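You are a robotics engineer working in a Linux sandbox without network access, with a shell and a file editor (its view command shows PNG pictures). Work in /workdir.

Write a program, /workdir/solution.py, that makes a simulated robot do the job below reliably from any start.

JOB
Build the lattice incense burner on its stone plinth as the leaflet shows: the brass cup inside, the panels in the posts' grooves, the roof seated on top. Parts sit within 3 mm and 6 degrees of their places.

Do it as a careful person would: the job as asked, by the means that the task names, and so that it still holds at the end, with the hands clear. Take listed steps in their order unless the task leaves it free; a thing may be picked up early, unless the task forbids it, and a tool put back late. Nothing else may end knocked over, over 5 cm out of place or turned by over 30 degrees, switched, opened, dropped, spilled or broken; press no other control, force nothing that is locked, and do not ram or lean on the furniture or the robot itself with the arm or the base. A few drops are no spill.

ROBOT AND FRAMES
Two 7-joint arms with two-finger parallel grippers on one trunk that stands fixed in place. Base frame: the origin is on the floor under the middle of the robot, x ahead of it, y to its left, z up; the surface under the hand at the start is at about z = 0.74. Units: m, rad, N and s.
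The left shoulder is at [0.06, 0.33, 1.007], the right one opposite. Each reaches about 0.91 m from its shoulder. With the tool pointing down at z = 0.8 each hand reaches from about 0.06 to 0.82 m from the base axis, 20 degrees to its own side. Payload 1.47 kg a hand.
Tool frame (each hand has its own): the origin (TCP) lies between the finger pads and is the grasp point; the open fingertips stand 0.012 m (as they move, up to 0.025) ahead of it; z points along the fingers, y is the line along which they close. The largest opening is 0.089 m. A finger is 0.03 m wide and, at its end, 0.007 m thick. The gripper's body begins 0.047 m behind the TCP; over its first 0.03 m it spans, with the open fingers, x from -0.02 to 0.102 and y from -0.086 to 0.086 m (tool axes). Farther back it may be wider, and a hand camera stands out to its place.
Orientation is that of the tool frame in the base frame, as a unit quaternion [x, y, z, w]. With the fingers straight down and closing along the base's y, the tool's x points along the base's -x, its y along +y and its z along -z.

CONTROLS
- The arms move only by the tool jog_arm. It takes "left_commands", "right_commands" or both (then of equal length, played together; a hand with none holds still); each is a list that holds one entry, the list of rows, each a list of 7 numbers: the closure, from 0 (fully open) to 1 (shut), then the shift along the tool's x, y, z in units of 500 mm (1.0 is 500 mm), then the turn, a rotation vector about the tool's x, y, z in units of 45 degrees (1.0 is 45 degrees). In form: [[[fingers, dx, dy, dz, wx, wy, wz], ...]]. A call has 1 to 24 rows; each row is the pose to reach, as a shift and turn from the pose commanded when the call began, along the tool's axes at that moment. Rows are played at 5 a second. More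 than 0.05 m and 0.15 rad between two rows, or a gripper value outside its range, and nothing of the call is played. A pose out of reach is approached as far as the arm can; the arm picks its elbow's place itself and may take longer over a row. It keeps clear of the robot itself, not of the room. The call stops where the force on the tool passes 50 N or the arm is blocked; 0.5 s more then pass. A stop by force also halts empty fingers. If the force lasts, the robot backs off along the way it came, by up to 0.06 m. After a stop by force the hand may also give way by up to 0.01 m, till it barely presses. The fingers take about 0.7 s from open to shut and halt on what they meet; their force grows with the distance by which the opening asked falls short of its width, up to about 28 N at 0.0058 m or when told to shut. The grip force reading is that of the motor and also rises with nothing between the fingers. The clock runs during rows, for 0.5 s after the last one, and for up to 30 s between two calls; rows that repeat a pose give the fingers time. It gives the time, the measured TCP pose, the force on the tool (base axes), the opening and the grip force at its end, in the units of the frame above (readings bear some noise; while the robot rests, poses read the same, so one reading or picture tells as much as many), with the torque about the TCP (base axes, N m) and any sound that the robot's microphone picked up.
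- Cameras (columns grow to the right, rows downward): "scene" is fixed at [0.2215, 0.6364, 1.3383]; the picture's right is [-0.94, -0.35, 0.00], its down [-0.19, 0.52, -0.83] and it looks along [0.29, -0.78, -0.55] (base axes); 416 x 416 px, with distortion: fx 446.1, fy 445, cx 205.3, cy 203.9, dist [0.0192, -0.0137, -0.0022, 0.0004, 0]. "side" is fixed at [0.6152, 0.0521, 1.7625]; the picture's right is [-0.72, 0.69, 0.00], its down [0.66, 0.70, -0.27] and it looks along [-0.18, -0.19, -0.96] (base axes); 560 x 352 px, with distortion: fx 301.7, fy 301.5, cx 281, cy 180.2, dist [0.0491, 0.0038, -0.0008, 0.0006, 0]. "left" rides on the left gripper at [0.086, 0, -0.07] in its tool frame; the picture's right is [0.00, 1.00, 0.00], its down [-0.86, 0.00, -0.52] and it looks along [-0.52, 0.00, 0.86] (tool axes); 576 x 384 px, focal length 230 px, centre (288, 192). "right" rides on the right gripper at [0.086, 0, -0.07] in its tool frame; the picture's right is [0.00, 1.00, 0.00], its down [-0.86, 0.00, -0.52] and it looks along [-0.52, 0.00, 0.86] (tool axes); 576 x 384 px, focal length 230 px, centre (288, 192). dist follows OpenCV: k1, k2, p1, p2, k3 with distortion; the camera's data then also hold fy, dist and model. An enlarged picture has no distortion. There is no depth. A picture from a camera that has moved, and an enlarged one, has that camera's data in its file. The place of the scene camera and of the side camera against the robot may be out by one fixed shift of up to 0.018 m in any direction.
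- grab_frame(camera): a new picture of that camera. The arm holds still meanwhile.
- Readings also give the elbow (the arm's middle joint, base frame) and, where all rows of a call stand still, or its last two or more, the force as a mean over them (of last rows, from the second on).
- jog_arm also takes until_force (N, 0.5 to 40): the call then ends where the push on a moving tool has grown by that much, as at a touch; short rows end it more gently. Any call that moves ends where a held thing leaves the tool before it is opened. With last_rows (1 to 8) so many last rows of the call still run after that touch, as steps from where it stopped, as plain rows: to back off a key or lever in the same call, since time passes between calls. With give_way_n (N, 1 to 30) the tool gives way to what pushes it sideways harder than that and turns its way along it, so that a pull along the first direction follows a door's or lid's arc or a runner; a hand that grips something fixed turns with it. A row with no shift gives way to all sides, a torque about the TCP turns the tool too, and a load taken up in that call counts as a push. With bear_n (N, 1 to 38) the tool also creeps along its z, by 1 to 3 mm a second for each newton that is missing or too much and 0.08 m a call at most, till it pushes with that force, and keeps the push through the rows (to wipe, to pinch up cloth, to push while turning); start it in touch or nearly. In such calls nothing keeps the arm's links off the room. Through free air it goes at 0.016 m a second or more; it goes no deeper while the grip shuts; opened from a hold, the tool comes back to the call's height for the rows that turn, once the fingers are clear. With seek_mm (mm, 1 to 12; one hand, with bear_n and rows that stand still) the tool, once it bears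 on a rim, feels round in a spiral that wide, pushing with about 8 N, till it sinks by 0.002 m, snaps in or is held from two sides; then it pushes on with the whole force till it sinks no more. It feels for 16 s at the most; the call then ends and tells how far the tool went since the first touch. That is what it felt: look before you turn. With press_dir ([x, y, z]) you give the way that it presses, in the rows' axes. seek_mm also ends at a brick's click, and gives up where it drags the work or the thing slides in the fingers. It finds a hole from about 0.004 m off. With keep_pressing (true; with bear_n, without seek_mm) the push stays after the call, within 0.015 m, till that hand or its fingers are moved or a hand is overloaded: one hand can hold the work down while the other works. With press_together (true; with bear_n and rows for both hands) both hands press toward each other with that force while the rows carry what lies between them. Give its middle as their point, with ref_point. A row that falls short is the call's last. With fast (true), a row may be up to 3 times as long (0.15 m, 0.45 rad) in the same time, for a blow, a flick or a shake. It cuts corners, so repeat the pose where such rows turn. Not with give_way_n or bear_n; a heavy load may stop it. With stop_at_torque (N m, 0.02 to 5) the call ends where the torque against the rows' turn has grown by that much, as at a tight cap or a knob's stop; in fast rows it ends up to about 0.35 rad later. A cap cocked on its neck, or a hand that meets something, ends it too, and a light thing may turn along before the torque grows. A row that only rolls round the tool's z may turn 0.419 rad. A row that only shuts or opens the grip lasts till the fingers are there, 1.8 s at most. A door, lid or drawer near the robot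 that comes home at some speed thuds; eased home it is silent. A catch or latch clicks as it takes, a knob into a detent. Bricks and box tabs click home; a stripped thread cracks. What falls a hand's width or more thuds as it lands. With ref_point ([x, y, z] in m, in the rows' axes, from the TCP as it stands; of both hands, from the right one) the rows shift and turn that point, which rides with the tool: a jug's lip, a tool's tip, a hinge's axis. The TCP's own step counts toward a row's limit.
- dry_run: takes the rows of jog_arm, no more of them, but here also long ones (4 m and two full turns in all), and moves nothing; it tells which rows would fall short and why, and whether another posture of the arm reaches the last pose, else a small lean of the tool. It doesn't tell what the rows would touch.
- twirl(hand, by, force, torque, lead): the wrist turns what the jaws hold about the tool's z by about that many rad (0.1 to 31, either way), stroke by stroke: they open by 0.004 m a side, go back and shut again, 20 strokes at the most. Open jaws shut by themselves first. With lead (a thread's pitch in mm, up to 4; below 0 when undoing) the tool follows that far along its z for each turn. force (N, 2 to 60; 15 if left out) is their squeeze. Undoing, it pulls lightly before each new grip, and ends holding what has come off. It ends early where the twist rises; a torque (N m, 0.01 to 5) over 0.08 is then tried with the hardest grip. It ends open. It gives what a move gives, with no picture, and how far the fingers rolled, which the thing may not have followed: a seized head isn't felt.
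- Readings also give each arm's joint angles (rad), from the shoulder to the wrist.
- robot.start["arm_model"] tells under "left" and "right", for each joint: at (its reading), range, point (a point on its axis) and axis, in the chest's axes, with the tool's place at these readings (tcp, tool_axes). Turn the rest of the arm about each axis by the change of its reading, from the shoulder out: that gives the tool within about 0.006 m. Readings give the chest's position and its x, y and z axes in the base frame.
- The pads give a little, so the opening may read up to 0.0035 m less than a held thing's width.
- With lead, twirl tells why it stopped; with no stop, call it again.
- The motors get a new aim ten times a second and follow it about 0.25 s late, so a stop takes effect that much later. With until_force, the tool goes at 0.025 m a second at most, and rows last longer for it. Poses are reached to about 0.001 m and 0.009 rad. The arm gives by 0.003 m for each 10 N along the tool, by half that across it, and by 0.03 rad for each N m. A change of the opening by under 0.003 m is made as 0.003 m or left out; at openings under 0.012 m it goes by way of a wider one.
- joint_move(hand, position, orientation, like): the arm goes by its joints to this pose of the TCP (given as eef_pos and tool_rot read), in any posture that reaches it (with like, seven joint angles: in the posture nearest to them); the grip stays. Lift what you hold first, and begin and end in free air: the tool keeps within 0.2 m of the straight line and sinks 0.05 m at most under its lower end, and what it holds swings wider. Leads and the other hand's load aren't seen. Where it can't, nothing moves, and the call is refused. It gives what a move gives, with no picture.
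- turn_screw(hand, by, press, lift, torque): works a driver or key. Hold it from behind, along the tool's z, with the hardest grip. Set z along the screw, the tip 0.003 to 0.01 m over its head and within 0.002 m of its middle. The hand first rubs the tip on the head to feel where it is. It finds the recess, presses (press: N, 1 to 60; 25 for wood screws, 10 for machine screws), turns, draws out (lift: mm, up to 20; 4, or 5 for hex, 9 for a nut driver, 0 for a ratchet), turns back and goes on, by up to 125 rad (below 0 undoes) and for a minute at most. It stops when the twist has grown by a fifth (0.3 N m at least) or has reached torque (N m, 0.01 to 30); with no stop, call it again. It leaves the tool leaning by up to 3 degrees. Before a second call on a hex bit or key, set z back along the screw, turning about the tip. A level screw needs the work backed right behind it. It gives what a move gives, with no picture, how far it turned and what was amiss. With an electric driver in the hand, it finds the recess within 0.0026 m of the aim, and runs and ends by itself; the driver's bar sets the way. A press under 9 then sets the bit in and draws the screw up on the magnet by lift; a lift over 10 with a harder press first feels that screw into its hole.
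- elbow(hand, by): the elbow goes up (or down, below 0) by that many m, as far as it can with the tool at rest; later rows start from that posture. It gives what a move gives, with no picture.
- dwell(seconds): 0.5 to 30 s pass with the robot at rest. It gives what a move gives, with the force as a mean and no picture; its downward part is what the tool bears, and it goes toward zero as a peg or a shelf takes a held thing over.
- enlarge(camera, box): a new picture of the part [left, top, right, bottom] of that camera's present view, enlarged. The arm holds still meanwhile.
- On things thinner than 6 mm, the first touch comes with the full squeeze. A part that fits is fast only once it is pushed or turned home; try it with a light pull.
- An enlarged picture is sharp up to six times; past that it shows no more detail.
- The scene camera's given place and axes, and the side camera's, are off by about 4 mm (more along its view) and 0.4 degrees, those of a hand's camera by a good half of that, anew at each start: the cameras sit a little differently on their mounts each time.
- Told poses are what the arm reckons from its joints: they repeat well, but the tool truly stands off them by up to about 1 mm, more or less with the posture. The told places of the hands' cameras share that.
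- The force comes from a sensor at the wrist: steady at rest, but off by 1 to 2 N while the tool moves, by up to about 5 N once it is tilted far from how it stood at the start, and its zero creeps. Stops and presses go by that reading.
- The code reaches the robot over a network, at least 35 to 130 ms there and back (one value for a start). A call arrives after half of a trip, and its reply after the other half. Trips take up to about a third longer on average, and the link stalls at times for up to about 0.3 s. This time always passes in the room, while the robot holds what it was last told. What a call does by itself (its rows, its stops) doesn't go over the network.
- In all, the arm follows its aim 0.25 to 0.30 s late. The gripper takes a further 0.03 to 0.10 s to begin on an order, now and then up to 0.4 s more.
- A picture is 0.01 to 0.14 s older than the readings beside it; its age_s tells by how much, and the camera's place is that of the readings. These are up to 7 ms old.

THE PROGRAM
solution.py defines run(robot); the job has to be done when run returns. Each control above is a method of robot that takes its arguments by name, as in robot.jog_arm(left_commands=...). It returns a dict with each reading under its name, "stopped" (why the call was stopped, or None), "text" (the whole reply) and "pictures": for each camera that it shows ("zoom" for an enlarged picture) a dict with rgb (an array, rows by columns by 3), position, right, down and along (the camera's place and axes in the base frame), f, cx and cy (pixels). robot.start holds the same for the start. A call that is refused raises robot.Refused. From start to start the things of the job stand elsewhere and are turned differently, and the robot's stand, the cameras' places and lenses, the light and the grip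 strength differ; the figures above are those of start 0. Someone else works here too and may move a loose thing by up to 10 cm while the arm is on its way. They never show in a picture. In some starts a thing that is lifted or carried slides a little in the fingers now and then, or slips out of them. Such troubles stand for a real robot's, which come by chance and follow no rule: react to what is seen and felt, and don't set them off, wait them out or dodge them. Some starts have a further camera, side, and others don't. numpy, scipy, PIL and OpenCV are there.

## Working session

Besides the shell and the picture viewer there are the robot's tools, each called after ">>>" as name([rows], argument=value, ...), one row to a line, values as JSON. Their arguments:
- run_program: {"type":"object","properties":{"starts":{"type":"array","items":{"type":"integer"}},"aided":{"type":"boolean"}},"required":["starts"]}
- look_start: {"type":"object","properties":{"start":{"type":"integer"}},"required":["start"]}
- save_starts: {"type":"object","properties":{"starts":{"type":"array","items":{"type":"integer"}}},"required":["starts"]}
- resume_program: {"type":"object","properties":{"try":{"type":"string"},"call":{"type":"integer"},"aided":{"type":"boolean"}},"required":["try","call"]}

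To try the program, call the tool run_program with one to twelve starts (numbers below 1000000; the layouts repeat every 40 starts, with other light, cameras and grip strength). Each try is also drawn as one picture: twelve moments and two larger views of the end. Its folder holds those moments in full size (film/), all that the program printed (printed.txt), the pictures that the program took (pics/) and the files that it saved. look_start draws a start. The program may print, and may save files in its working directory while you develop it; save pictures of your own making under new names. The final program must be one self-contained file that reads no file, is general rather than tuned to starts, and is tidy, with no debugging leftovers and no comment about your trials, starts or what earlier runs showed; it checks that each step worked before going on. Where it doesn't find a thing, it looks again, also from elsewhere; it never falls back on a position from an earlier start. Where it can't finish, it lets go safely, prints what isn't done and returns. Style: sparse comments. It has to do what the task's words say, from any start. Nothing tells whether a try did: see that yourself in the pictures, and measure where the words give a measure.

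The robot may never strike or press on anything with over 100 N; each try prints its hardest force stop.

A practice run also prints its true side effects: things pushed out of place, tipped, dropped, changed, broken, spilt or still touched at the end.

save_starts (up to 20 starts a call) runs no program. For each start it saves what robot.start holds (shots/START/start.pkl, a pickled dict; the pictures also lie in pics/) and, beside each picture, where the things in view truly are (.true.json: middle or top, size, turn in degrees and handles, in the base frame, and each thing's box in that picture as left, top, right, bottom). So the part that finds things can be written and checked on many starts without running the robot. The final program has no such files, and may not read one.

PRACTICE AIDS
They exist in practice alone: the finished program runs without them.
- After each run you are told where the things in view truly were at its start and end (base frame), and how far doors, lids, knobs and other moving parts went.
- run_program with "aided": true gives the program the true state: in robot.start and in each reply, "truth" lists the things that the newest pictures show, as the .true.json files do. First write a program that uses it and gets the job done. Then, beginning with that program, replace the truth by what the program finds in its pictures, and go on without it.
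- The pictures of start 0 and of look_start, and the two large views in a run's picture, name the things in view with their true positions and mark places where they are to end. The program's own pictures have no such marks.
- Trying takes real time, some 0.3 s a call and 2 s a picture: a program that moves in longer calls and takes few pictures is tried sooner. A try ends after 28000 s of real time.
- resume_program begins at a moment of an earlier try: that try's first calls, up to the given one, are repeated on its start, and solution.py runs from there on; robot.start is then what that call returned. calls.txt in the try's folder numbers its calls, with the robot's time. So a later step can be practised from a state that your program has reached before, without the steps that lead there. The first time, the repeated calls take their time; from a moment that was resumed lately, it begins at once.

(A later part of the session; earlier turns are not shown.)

```bash
cd /workdir; ls; ls dev; wc -l src/*
```

```text
dev
pics
runs
shots
solution.py
src
src_v1
start0
tools_list.py
a4.py
base.py
build.sh
c1.py
c2.py
c3.py
c4.py
c5.py
c6.py
c7.py
c8.py
c9.py
cal.pkl
dbg.py
dev.py
e1.py
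e2.py
e3.py
e4.py
e5.py
e6.py
e7.py
eh.py
ev.py
fing.pkl
fing2.pkl
h1.py
k1.py
k2.py
k3.py
k4.py
k5.py
k6.py
layouts.py
lib.py
mont.py
moved.py
show.py
sum.py
t1.py
t2.py
t3.py
t4.py
t5.py
vis0.py
  206 src/1_geometry.py
  275 src/2_vision.py
  190 src/3_arm.py
  698 src/4_task.py
 1369 total
```

```bash
cd /workdir; cat src/1_geometry.py src/2_vision.py
```

```text
"""Builds the lattice incense burner: cup, four posts, four panels, roof.

Parts are found by matching their edges in the hand cameras' pictures. A held part and the place
it goes to are measured in the same picture, and every part is lowered by touch and then checked.
"""
import heapq
import itertools
from collections import namedtuple
from functools import cached_property

import cv2
import numpy as np
from numpy.linalg import inv, norm
from scipy import fft, ndimage
from scipy.spatial.transform import Rotation

PI = np.pi
MM = 1e-3
UP = np.array([0.0, 0.0, 1.0])
TABLE = 0.74
CUBE = np.array([np.roll((s, a, b), k) for k in range(3) for a in (-1, 1) for b in (-1, 1) for s in np.linspace(-1, 1, 9)])


# ---------------------------------------------------------------- geometry

def pose(p=(0, 0, 0), turn=(0, 0, 0)):
    """4x4 pose(s) from a position and a rotation vector."""
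    R = Rotation.from_rotvec(turn).as_matrix()
    T = np.zeros(R.shape[:-2] + (4, 4))
    T[..., :3, :3], T[..., :3, 3], T[..., 3, 3] = R, p, 1
    return T


def upright(p, yaw=0.0):
    return pose(p, (0, 0, yaw))


def spins(T, count):
    """T turned about its own z in so many equal steps."""
    return [T @ pose(turn=(0, 0, 2 * PI * k / count)) for k in range(count)]


def apply(T, P):
    return np.asarray(P) @ np.swapaxes(T[..., :3, :3], -1, -2) + (T[:3, 3] if T.ndim == 2 else T[:, None, :3, 3])


def raised(T, dz):
    return pose(UP * dz) @ T


def turn_of(T):
    return Rotation.from_matrix(T[:3, :3]).as_rotvec()


def yaw_of(T):
    return np.arctan2(T[1, 0], T[0, 0])


def lean_of(T):
    return np.arccos(np.clip(T[2, 2], -1, 1))


def wrap(angle, period=2 * PI):
    return (angle + period / 2) % period - period / 2


class Shape:
    """Points along the edges of a rigid thing, their directions, and boxes that fill it."""

    def __init__(self, points=(), tangents=(), frames=(), halves=()):
        self.points = np.reshape(points, (-1, 3))
        self.tangents = np.reshape(tangents, (-1, 3))
        self.frames = np.reshape(frames, (-1, 4, 4))
        self.halves = np.reshape(halves, (-1, 3))

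    def __add__(self, other):
        return Shape(*(np.concatenate(pair) for pair in zip(vars(self).values(), vars(other).values())))

    def at(self, T):
        return Shape(apply(T, self.points), self.tangents @ T[:3, :3].T, T @ self.frames, self.halves)

    def solid(self):
        return Shape(frames=self.frames, halves=self.halves)

    def hull(self):
        """Points along the edges of the boxes."""
        return apply(self.frames, CUBE * self.halves[:, None]).reshape(-1, 3)

    def middle(self):
        hull = self.hull()
        return (hull.min(0) + hull.max(0)) / 2

    def entry(self, points, eye):
        """After what share of its length each ray from the eye to a point meets a box."""
        back = inv(self.frames)
        start = apply(back, [eye])
        ray = apply(back, points) - start
        ray[np.abs(ray) < 1e-9] = 1e-9
        half = self.halves[:, None] - 0.15 * MM
        a, b = (-half - start) / ray, (half - start) / ray
        enter, leave = np.minimum(a, b).max(2), np.maximum(a, b).min(2)
        return np.where((enter < leave) & (leave > 0), enter, np.inf).min(0, initial=np.inf)

    def distances(self, points):
        outside = np.abs(apply(inv(self.frames), points)) - self.halves[:, None]
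        return norm(np.maximum(outside, 0), axis=2).min(0, initial=1.0)

    def near(self, other, reach):
        close = other.distances(self.frames[:, :3, 3]) < norm(self.halves, axis=1) + reach
        return Shape(frames=self.frames[close], halves=self.halves[close])

    def gap(self, other, enough=0.035):
        """Distance to the other shape, if it is less than enough."""
        a = self.near(other, enough)
        b = other.near(a, enough)
        return min(a.distances(b.hull()).min(initial=enough), b.distances(a.hull()).min(initial=enough))


def join(shapes):
    return sum(shapes, Shape())


def line(a, b, gap=2.0, trim=1.0):
    a, b = np.array(a, float), np.array(b, float)
    length = norm(b - a)
    count = max(1, int(length / gap))
    along = trim + (np.arange(count) + 0.5) / count * (length - 2 * trim)
    return Shape((a + np.outer(along, (b - a) / length)) * MM, np.tile((b - a) / length, (count, 1)))


def outline(corners, z, gap=2.0):
    return join(line((*a, z), (*b, z), gap) for a, b in zip(corners, [*corners[1:], corners[0]]))


def rectangle(hx, hy, x=0, y=0):
    return [(x + hx, y + hy), (x - hx, y + hy), (x - hx, y - hy), (x + hx, y - hy)]


def circle(radius, z, count=48):
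    a = np.arange(count) * 2 * PI / count
    return Shape(np.c_[radius * np.cos(a), radius * np.sin(a), np.full(count, z)] * MM, np.c_[-np.sin(a), np.cos(a), 0 * a])


def box(xs, ys, zs):
    spans = np.array([xs, ys, zs]) * MM
    return Shape(frames=pose(spans.mean(1)), halves=np.ptp(spans, axis=1) / 2)


def block(hx, hy, z0, z1):
    return box((-hx, hx), (-hy, hy), (z0, z1))


def prism(corners, height, gap):
    uprights = join(line((*c, 0), (*c, height), 4) for c in corners if np.abs(c).max() == np.abs(corners).max())
    return outline(corners, height, gap) + outline(corners, 0, gap) + uprights


# Sizes in mm; each origin is the middle of the underside. A post's grooves face its +x and +y.
POST = block(10, 10, 0, 102) + prism([(10, 10), (3, 10), (3, 5), (-3, 5), (-3, 10), (-10, 10), (-10, -10),
                                      (10, -10), (10, -3), (5, -3), (5, 3), (10, 3)], 102, 1.0)
PANEL = (block(36.5, 2.5, 0, 83) + prism(rectangle(36.5, 2.5), 83, 2.5)
         + join(line((x, -2.5, z), (x, 2.5, z), 0.6) for x in (-36.5, 36.5) for z in (0, 83)))
CUP = (circle(20, 24) + circle(18.4, 24) + circle(20, 0, 24)
       + join(block(19, 5, 0, 23).at(upright((0, 0, 0), k * PI / 6)) for k in range(6)))
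ROOF = (join(outline(rectangle(h, h), z, 4) + block(h, h, 0, z) for h, z in ((62, 13), (44, 20), (26, 27)))
        + outline(rectangle(62, 62), 0, 6) + block(12, 12, 27, 59))
CORNERS = [(1, 1), (1, -1), (-1, -1), (-1, 1)]
PLINTH = (block(64, 64, 0, 27) + outline(rectangle(64, 64), 27.5, 5) + circle(21.5, 27.5, 24)
          + join(outline(rectangle(10.5, 10.5, 42 * i, 42 * j), 27) for i, j in CORNERS))
POST_HOLDER = block(125, 22, 0, 20) + outline(rectangle(125, 22), 20, 5)
PANEL_HOLDER = block(88, 47, 0, 26) + outline(rectangle(88, 47), 26, 5)
LEAFLET = (box((0, 6), (-210, 210), (0, 328)) + line((0, -210, 0), (0, 210, 0), 8)
           + join(line((0, y, 0), (0, y, 200), 6) for y in (-210, 210))).at(pose(turn=(0, 0.63, 0)))
TABLETOP = block(2000, 2000, -50, 0)
POST_SLOTS = [upright((x * MM, 0, 6 * MM)) for x in (-97.5, -32.5, 32.5, 97.5)]
PANEL_SLOTS = [upright((x * MM, 0, 6 * MM), PI / 2) for x in (-66, -22, 22, 66)]

# Where the parts belong, in the plinth's frame.
CUP_SEAT = upright((0, 0, 22 * MM))
POST_SEATS = [upright(np.array([42 * i, 42 * j, 10]) * MM, np.arctan2(-j, -i) - PI / 4) for i, j in CORNERS]
PANEL_SEATS = [upright((0, 0, 0), -k * PI / 2) @ upright((42 * MM, 0, 28 * MM), PI / 2) for k in range(4)]
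ROOF_SEAT = upright((0, 0, 106 * MM))

# The hand, in its tool frame.
CAMERA = pose((0.0856, 0, -0.07), (0, -0.5438, 0)) @ upright((0, 0, 0), PI / 2)
OPEN = 0.0888
FINGER_EDGES = [join(line((x0, s * y0, z0), (x1, s * y1, z1), 0.9, 0) for x0, y0, z0, x1, y1, z1 in (
    (-10, 44.4, 10.65, 10, 44.4, 10.71), (-13.35, 44.12, -12, -13.35, 44.12, 7),
    (18.09, 50.22, -3, 18.09, 50.2, 8), (9.03, 57.99, -20, 9.03, 57.93, -9))) for s in (-1, 1)]


def fingertip(opening):
    """How far the fingertips stand ahead of the TCP."""
    return np.sqrt(0.057 ** 2 - (opening / 2 - 0.006) ** 2) - 0.031


def hand(opening):
    w, tip = opening / 2 / MM, fingertip(opening) / MM
    links = ((15.5, w, w + 6.5, tip - 41, tip), (9, w, w + 13, tip - 45, tip - 6), (15, min(w + 2, 14), w + 20, -50, tip - 36),
             (7, w + 13, w + 32, tip - 60, tip - 42), (7, w + 30, w + 50, tip - 90, tip - 55))
    return (join(box((-x, x), (s * y0, s * y1), zs) for x, y0, y1, *zs in links for s in (-1, 1))
            + box((-24, 31), (-53, 53), (-100, -45)))


HOUSING = (box((-39, 39), (-55, 55), (-205, -85)) + box((-56, -30), (-17, 17), (-119, -80)) + box((28, 85), (-8, 8), (-128, -84))
           + box((68, 112), (-19, 19), (-104, -56)) + block(120, 120, -300, -205))


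# ---------------------------------------------------------------- vision

def ridges(image):
    """Edge field: its angle is twice that of the edge's normal, its length goes to 1 with contrast."""
    log = np.log(image + 25)
    gradient = cv2.Sobel(log, -1, 1, 0, scale=1 / 8) + 1j * cv2.Sobel(log, -1, 0, 1, scale=1 / 8)
    doubled = (gradient ** 2).sum(2)
    return (doubled / (np.abs(doubled) + 0.06 ** 2)).astype(np.complex64)


def sample(image, uv, border=cv2.BORDER_REPLICATE):
    uv = uv.astype(np.float32)
    return cv2.remap(image, uv[..., 0], uv[..., 1], cv2.INTER_LINEAR, borderMode=border)


class View:
    def __init__(self, picture, mount, opening, side):
        self.side, told = side, pose(picture['position'])
        told[:3, :3] = Rotation.from_matrix(np.array([picture[k] for k in ('right', 'down', 'along')]).T).as_matrix()
        self.tool = told @ inv(CAMERA)
        self.camera = told @ mount
        self.hand = hand(opening).at(self.tool)
        self.f, self.centre = picture['f'], np.array([picture['cx'], picture['cy']]) - 0.5
        self.image = cv2.GaussianBlur(picture['rgb'].astype(np.float32), (0, 0), 0.7)
        self.size = np.array(self.image.shape[1::-1])

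    def project(self, points):
        local = apply(inv(self.camera), points)
        return self.centre + self.f * local[..., :2] / np.maximum(local[..., 2:], 0.01)

    def depth(self, points):
        return (points - self.camera[:3, 3]) @ self.camera[:3, 2]

    def directions(self, points, tangents):
        uv = self.project(points)
        step = self.project(points + 0.1 * MM * tangents) - uv
        return uv, step / (norm(step, axis=-1, keepdims=True) + 1e-12)

    def pixel(self, points):
        """Metres per pixel at these points."""
        return np.median(np.abs(self.depth(points))) / self.f

    def sees(self, points, solids=Shape()):
        uv = self.project(points)
        seen = ((uv > 4) & (uv < self.size - 5)).all(1)
        seen[seen] = (self.hand + solids).entry(points[seen], self.camera[:3, 3]) > 1
        return seen

    def edges(self, points, tangents, reach):
        """The strongest edge within reach pixels of each point: place, normal and weight."""
        uv, along = self.directions(points, tangents)
        normal = along[:, ::-1] * [1, -1]
        steps = np.arange(-reach - 1, reach + 1.01, 0.5)
        profile = np.mean([sample(self.image, (uv + k * along)[:, None] + steps[:, None] * normal[:, None])
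                           for k in (-1.5, 0, 1.5)], axis=0)
        slope, steps = norm(profile[:, 2:] - profile[:, :-2], axis=2), steps[1:-1]
        peak = np.clip(slope.argmax(1), 1, len(steps) - 2)
        a, b, c = (slope[np.arange(len(uv)), peak + k] for k in (-1, 0, 1))
        found = (b >= a) & (b >= c)
        offset = steps[peak] + found * 0.25 * (a - c) / np.minimum(a - 2 * b + c, -1e-6)
        return uv + offset[:, None] * normal, normal, found * b ** 2 / (b ** 2 + 25)


def visible(views, shape, T, solids):
    placed = shape.at(T)
    masks = [(view, view.sees(placed.points, placed + solids)) for view in views]
    return [(view, shape.points[seen], shape.tangents[seen]) for view, seen in masks if seen.sum() > 5]


def matcher(views, shape, T, solids, pixel, most=400):
    """A measure of poses near T: how well the edges that are in sight match the pictures, -1 to 1."""
    parts = []
    for view, points, tangents in visible(views, shape, T, solids):
        scale = min(1.0, view.pixel(apply(T, points)) / pixel)
        field = ridges(cv2.resize(view.image, None, fx=scale, fy=scale, interpolation=cv2.INTER_AREA))
        stride = 1 + len(points) // most
        parts.append((view, points[::stride], tangents[::stride], scale, np.dstack([field.real, field.imag]), len(points)))

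    def measure(poses):
        total = np.zeros(len(poses))
        for view, points, tangents, scale, field, count in parts:
            uv, along = view.directions(apply(poses, points), tangents @ poses[:, :3, :3].swapaxes(1, 2))
            e, (u, v) = sample(field, (uv + 0.5) * scale - 0.5), np.moveaxis(along, 2, 0)
            total -= (e[..., 0] * (u * u - v * v) + e[..., 1] * 2 * u * v).mean(1) * count
        return total / max(sum(part[-1] for part in parts), 25)

    return lambda poses: np.concatenate([measure(poses[k:k + 2000]) for k in range(0, len(poses), 2000)])


def levers(offsets):
    """How far points move for each unit of the three shifts and the three turns."""
    return np.array([1, 1, 1] + [np.percentile(norm(np.delete(offsets, k, 1), axis=1), 80) for k in range(3)])


def search(views, shape, T, spans, solids=Shape(), frame=None, step=1.5 * MM):
    """The best pose on a grid round T; spans are three shifts and three turns in frame's axes."""
    frame = T if frame is None else frame
    counts = np.ceil(spans * levers(apply(inv(frame) @ T, shape.points)) / step).astype(int)
    grid = np.stack(np.meshgrid(*(np.linspace(-s, s, 1 + 2 * n) for s, n in zip(spans, counts))), -1).reshape(-1, 6)
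    candidates = frame @ pose(grid[:, :3], grid[:, 3:]) @ inv(frame) @ T
    return candidates[matcher(views, shape, T, solids, step * 0.6, 120)(candidates).argmax()]


def solve(residuals, weights, x, sigmas):
    """Robust least squares with a prior round zero; residuals are in units of their noise."""
    for _ in range(4):
        r = residuals(x)
        J = np.array([(residuals(x + 1e-6 * e) - r) / 1e-6 for e in np.eye(len(x))]).T
        w = weights / (1 + r ** 2)
        x = x - np.linalg.solve(J.T @ (J * w[:, None]) + np.diag(sigmas ** -2), J.T @ (w * r) + x / sigmas ** 2)
    return x


def fit(views, shape, T, sigmas, solids=Shape(), frame=None):
    """Refines T on the edges; sigmas say how far it may be off. Returns the pose and how well it matches."""
    frame = T if frame is None else frame
    sigmas, x = np.array(sigmas) + 1e-5, np.zeros(6)

    def moved(x):
        return frame @ pose(x[:3], x[3:]) @ inv(frame) @ T

    for reach in (1.8 * MM, 1.0 * MM, 0.6 * MM):
        now, found = moved(x), []
        for view, points, tangents in visible(views, shape, now, solids):
            pixel = view.pixel(apply(now, points))
            uv, normal, weight = view.edges(apply(now, points), tangents @ now[:3, :3].T, max(1.5, round(reach / pixel)))
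            # Errors are shared along an edge, so a picture counts as a few points only.
            found.append((view, points, max(0.5, 0.35 * reach / pixel), uv, normal, weight * min(1, 24 / len(points))))
        if not found:
            return T, 0.0

        def residuals(x):
            M = moved(x)
            return np.concatenate([((view.project(apply(M, points)) - uv) * normal).sum(1) / noise
                                   for view, points, noise, uv, normal, _ in found])

        x = solve(residuals, np.concatenate([f[-1] for f in found]), x, sigmas)
    return moved(x), matcher(views, shape, moved(x), solids, 0.6 * MM)(moved(x)[None])[0]


def sweep(views, shape, period, centre, radius, count=6):
    """Likely poses of a thing that stands on the table, from its level edges, best first."""
    cell, n = 1.5 * MM, 8 * int(radius / (6 * MM) + 1)
    corner = np.array(centre[:2]) - cell * (n - 2) / 2
    xy = corner + cell * (np.stack(np.meshgrid(np.arange(n), np.arange(n)), -1) - 0.5)
    level = (shape.tangents[:, 2] == 0) & (shape.points[:, 2] > 0.01) & (shape.entry(shape.points, UP * 100) > 1)
    heights = np.round(shape.points[:, 2] / MM + 0.25)
    layers = []
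    for z in np.unique(heights[level]):
        plane = np.dstack([xy, np.full((n, n), TABLE + z * MM)])
        total, weight = 0, 0
        for view in views:
            seen = view.sees(plane[4::8, 4::8].reshape(-1, 3)).reshape(n // 8, -1).astype(np.float32)
            seen = cv2.resize(cv2.erode(seen, None), (n // 2, n // 2))
            field = ridges(sample(view.image, view.project(plane)))
            total, weight = total + seen * field.reshape(n // 2, 2, -1, 2).mean((1, 3)), weight + seen
        layers.append((level & (heights == z), fft.fft2(total / np.maximum(weight, min(2, len(views))))))
    yaws = np.arange(0, period, 3.5 * MM / norm(shape.points[:, :2], axis=1).max())
    best, best_yaw = np.full((n // 2, n // 2), -np.inf), np.zeros((n // 2, n // 2))
    for yaw in yaws:
        turned, spectrum = shape.at(upright((0, 0, 0), yaw)), 0
        for chosen, field in layers:
            kernel = np.zeros_like(field)
            u, v = np.round(turned.points[chosen, :2] / (2 * cell)).astype(int).T % (n // 2)
            np.add.at(kernel, (v, u), -(turned.tangents[chosen, :2] @ [1, 1j]) ** 2)
            spectrum = spectrum + field * fft.fft2(kernel).conj()
        score = fft.ifft2(spectrum).real
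        best_yaw[score > best] = yaw
        best = np.maximum(best, score)
    poses = []
    for _ in range(count):
        v, u = np.unravel_index(best.argmax(), best.shape)
        poses.append(upright((*(corner + 2 * cell * np.array([u, v])), TABLE), best_yaw[v, u]))
        best[max(v - 8, 0):v + 9, max(u - 8, 0):u + 9] = -np.inf
    return poses


def colour(views, points):
    """Mean colour at these points, scaled to a sum of one."""
    seen = [sample(view.image, view.project(points[view.sees(points)])[None])[0] for view in views if view.sees(points).any()]
    mean = np.concatenate(seen).mean(0) + 1 if seen else np.ones(3)
    return mean / mean.sum()


class Colours:
    """The colours of things, learnt from pictures in which their places are known. The first thing is the table."""

    def __init__(self, views, things):
        layouts = [self.layout(view, things)[0] for view in views]
        self.casts = {side: np.median(np.concatenate([self.logs(view)[owner == 0] for view, owner in zip(views, layouts)
                                                      if view.side == side]), axis=0) for side in ('left', 'right')}
        counts = {thing.name: np.zeros((64, 64, 20)) for thing in things}
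        for view, owner in zip(views, layouts):
            for k, thing in enumerate(things):
                inside = ndimage.binary_erosion(owner == k)
                np.add.at(counts[thing.name], tuple(b[inside] for b in self.bins(view)), 1)
        self.palettes = {name: ndimage.gaussian_filter(count / (count.sum() + 1), 1.8) for name, count in counts.items()}

    @staticmethod
    def logs(view):
        return np.log(view.image[::2, ::2] + 8)

    def bins(self, view):
        red, green, blue = np.moveaxis(self.logs(view) - self.casts[view.side], 2, 0)
        scales = (25 * (red - green + 0.6), 63), (25 * (blue - green + 2), 63), (4 * (red + green + blue + 8) / 3, 19)
        return tuple(np.clip(value, 0, top).astype(int) for value, top in scales)

    @staticmethod
    def layout(view, things):
        """For every other pixel: which of the things it should show, if any, and at what depth."""
        rows, columns = view.image[::2, ::2].shape[:2]
        plane = (2 * np.dstack(np.indices((rows, columns))[::-1]).reshape(-1, 2) - view.centre) / view.f
        rays = apply(view.camera, np.c_[plane, np.ones(len(plane))])
        depths = [solid.entry(rays, view.camera[:3, 3]) for solid in [thing.placed() for thing in things] + [view.hand]]
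        depths = np.reshape(depths + [np.full(len(rays), 9)], (-1, rows, columns))
        return depths.argmin(0), depths.min(0)

    def clue(self, views, things, name, hidden=0.0):
        """A measure of points, -1 to 1: how much more they look like the named thing than like what is known."""
        maps = []
        for view in views:
            bins, (owner, depth) = self.bins(view), self.layout(view, things)
            own = self.palettes[name][bins]
            known = np.max([self.palettes[thing.name][bins] * ndimage.binary_dilation(owner == k, iterations=2)
                            for k, thing in enumerate(things)], axis=0)
            maps.append(np.dstack([(own - known) / (own + known + 2e-5), depth]).astype(np.float32))

        def measure(points):
            total = 0
            for view, layers in zip(views, maps):
                found = sample(layers, view.project(points) / 2, cv2.BORDER_CONSTANT)
                total = total + np.where(view.depth(points) < found[..., 1] + MM, found[..., 0], hidden)
            return total / len(views)

        return measure


def climb(measure, poses, shape, step, rounds, random):
    """Improves each pose by ever smaller random steps; returns them best first."""
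    middle = shape.middle()
    for scale in np.geomspace(step, step / 8, rounds):
        steps = random.normal(size=(48, 6)) * random.integers(0, 2, (48, 6)) * scale / levers(shape.points - middle)
        steps[0] = 0
        candidates = poses[:, None] @ pose(middle) @ pose(steps[:, :3], steps[:, 3:]) @ pose(-middle)
        values = measure(candidates.reshape(-1, 4, 4)).reshape(len(poses), -1)
        poses = candidates[np.arange(len(poses)), values.argmax(1)]
    return poses[np.argsort(-values.max(1))]


def find_pose(views, shape, clue, spot, solids, guesses):
    """The pose of a thing that lies anyhow near the spot, how well its edges match, and how well its colour does."""
    random, middle = np.random.default_rng(0), shape.middle()
    inside = apply(shape.frames, random.uniform(-1, 1, (60 // len(shape.frames), 3)) * shape.halves[:, None]).reshape(-1, 3)

    def filled(poses):
        return clue(apply(poses, inside)).mean(1)

    def refined(T):
        edges = matcher(views, shape, T, solids, 1.2 * MM, 80)
        return climb(lambda poses: edges(poses) + filled(poses), T[None], shape, 4 * MM, 16, random)[0]

    def rating(found):
        return found[1] + found[2] + 0.05 * found[0][2, 2]

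    def fitted(T):
        T, match = fit(views, shape, T, (2 * MM,) * 3 + (0.05,) * 3, solids, T @ pose(middle))
        return T, match, filled(T[None])[0]

    starts = pose(spot + random.normal(0, 0.02, (4000, 3)), Rotation.random(4000, 0).as_rotvec()) @ pose(-middle)
    starts = climb(filled, starts[np.argsort(-filled(starts))[:24]], shape, 0.012, 20, random)
    best = max((fitted(refined(T)) for T in [*starts[:10], *guesses]), key=rating)
    alike = [best[0] @ pose(middle, turn) @ pose(-middle) for turn in np.r_[np.eye(3), -np.eye(3), 2 * np.eye(3)] * PI / 2]
    return max([best, *map(fitted, alike)], key=rating)
```

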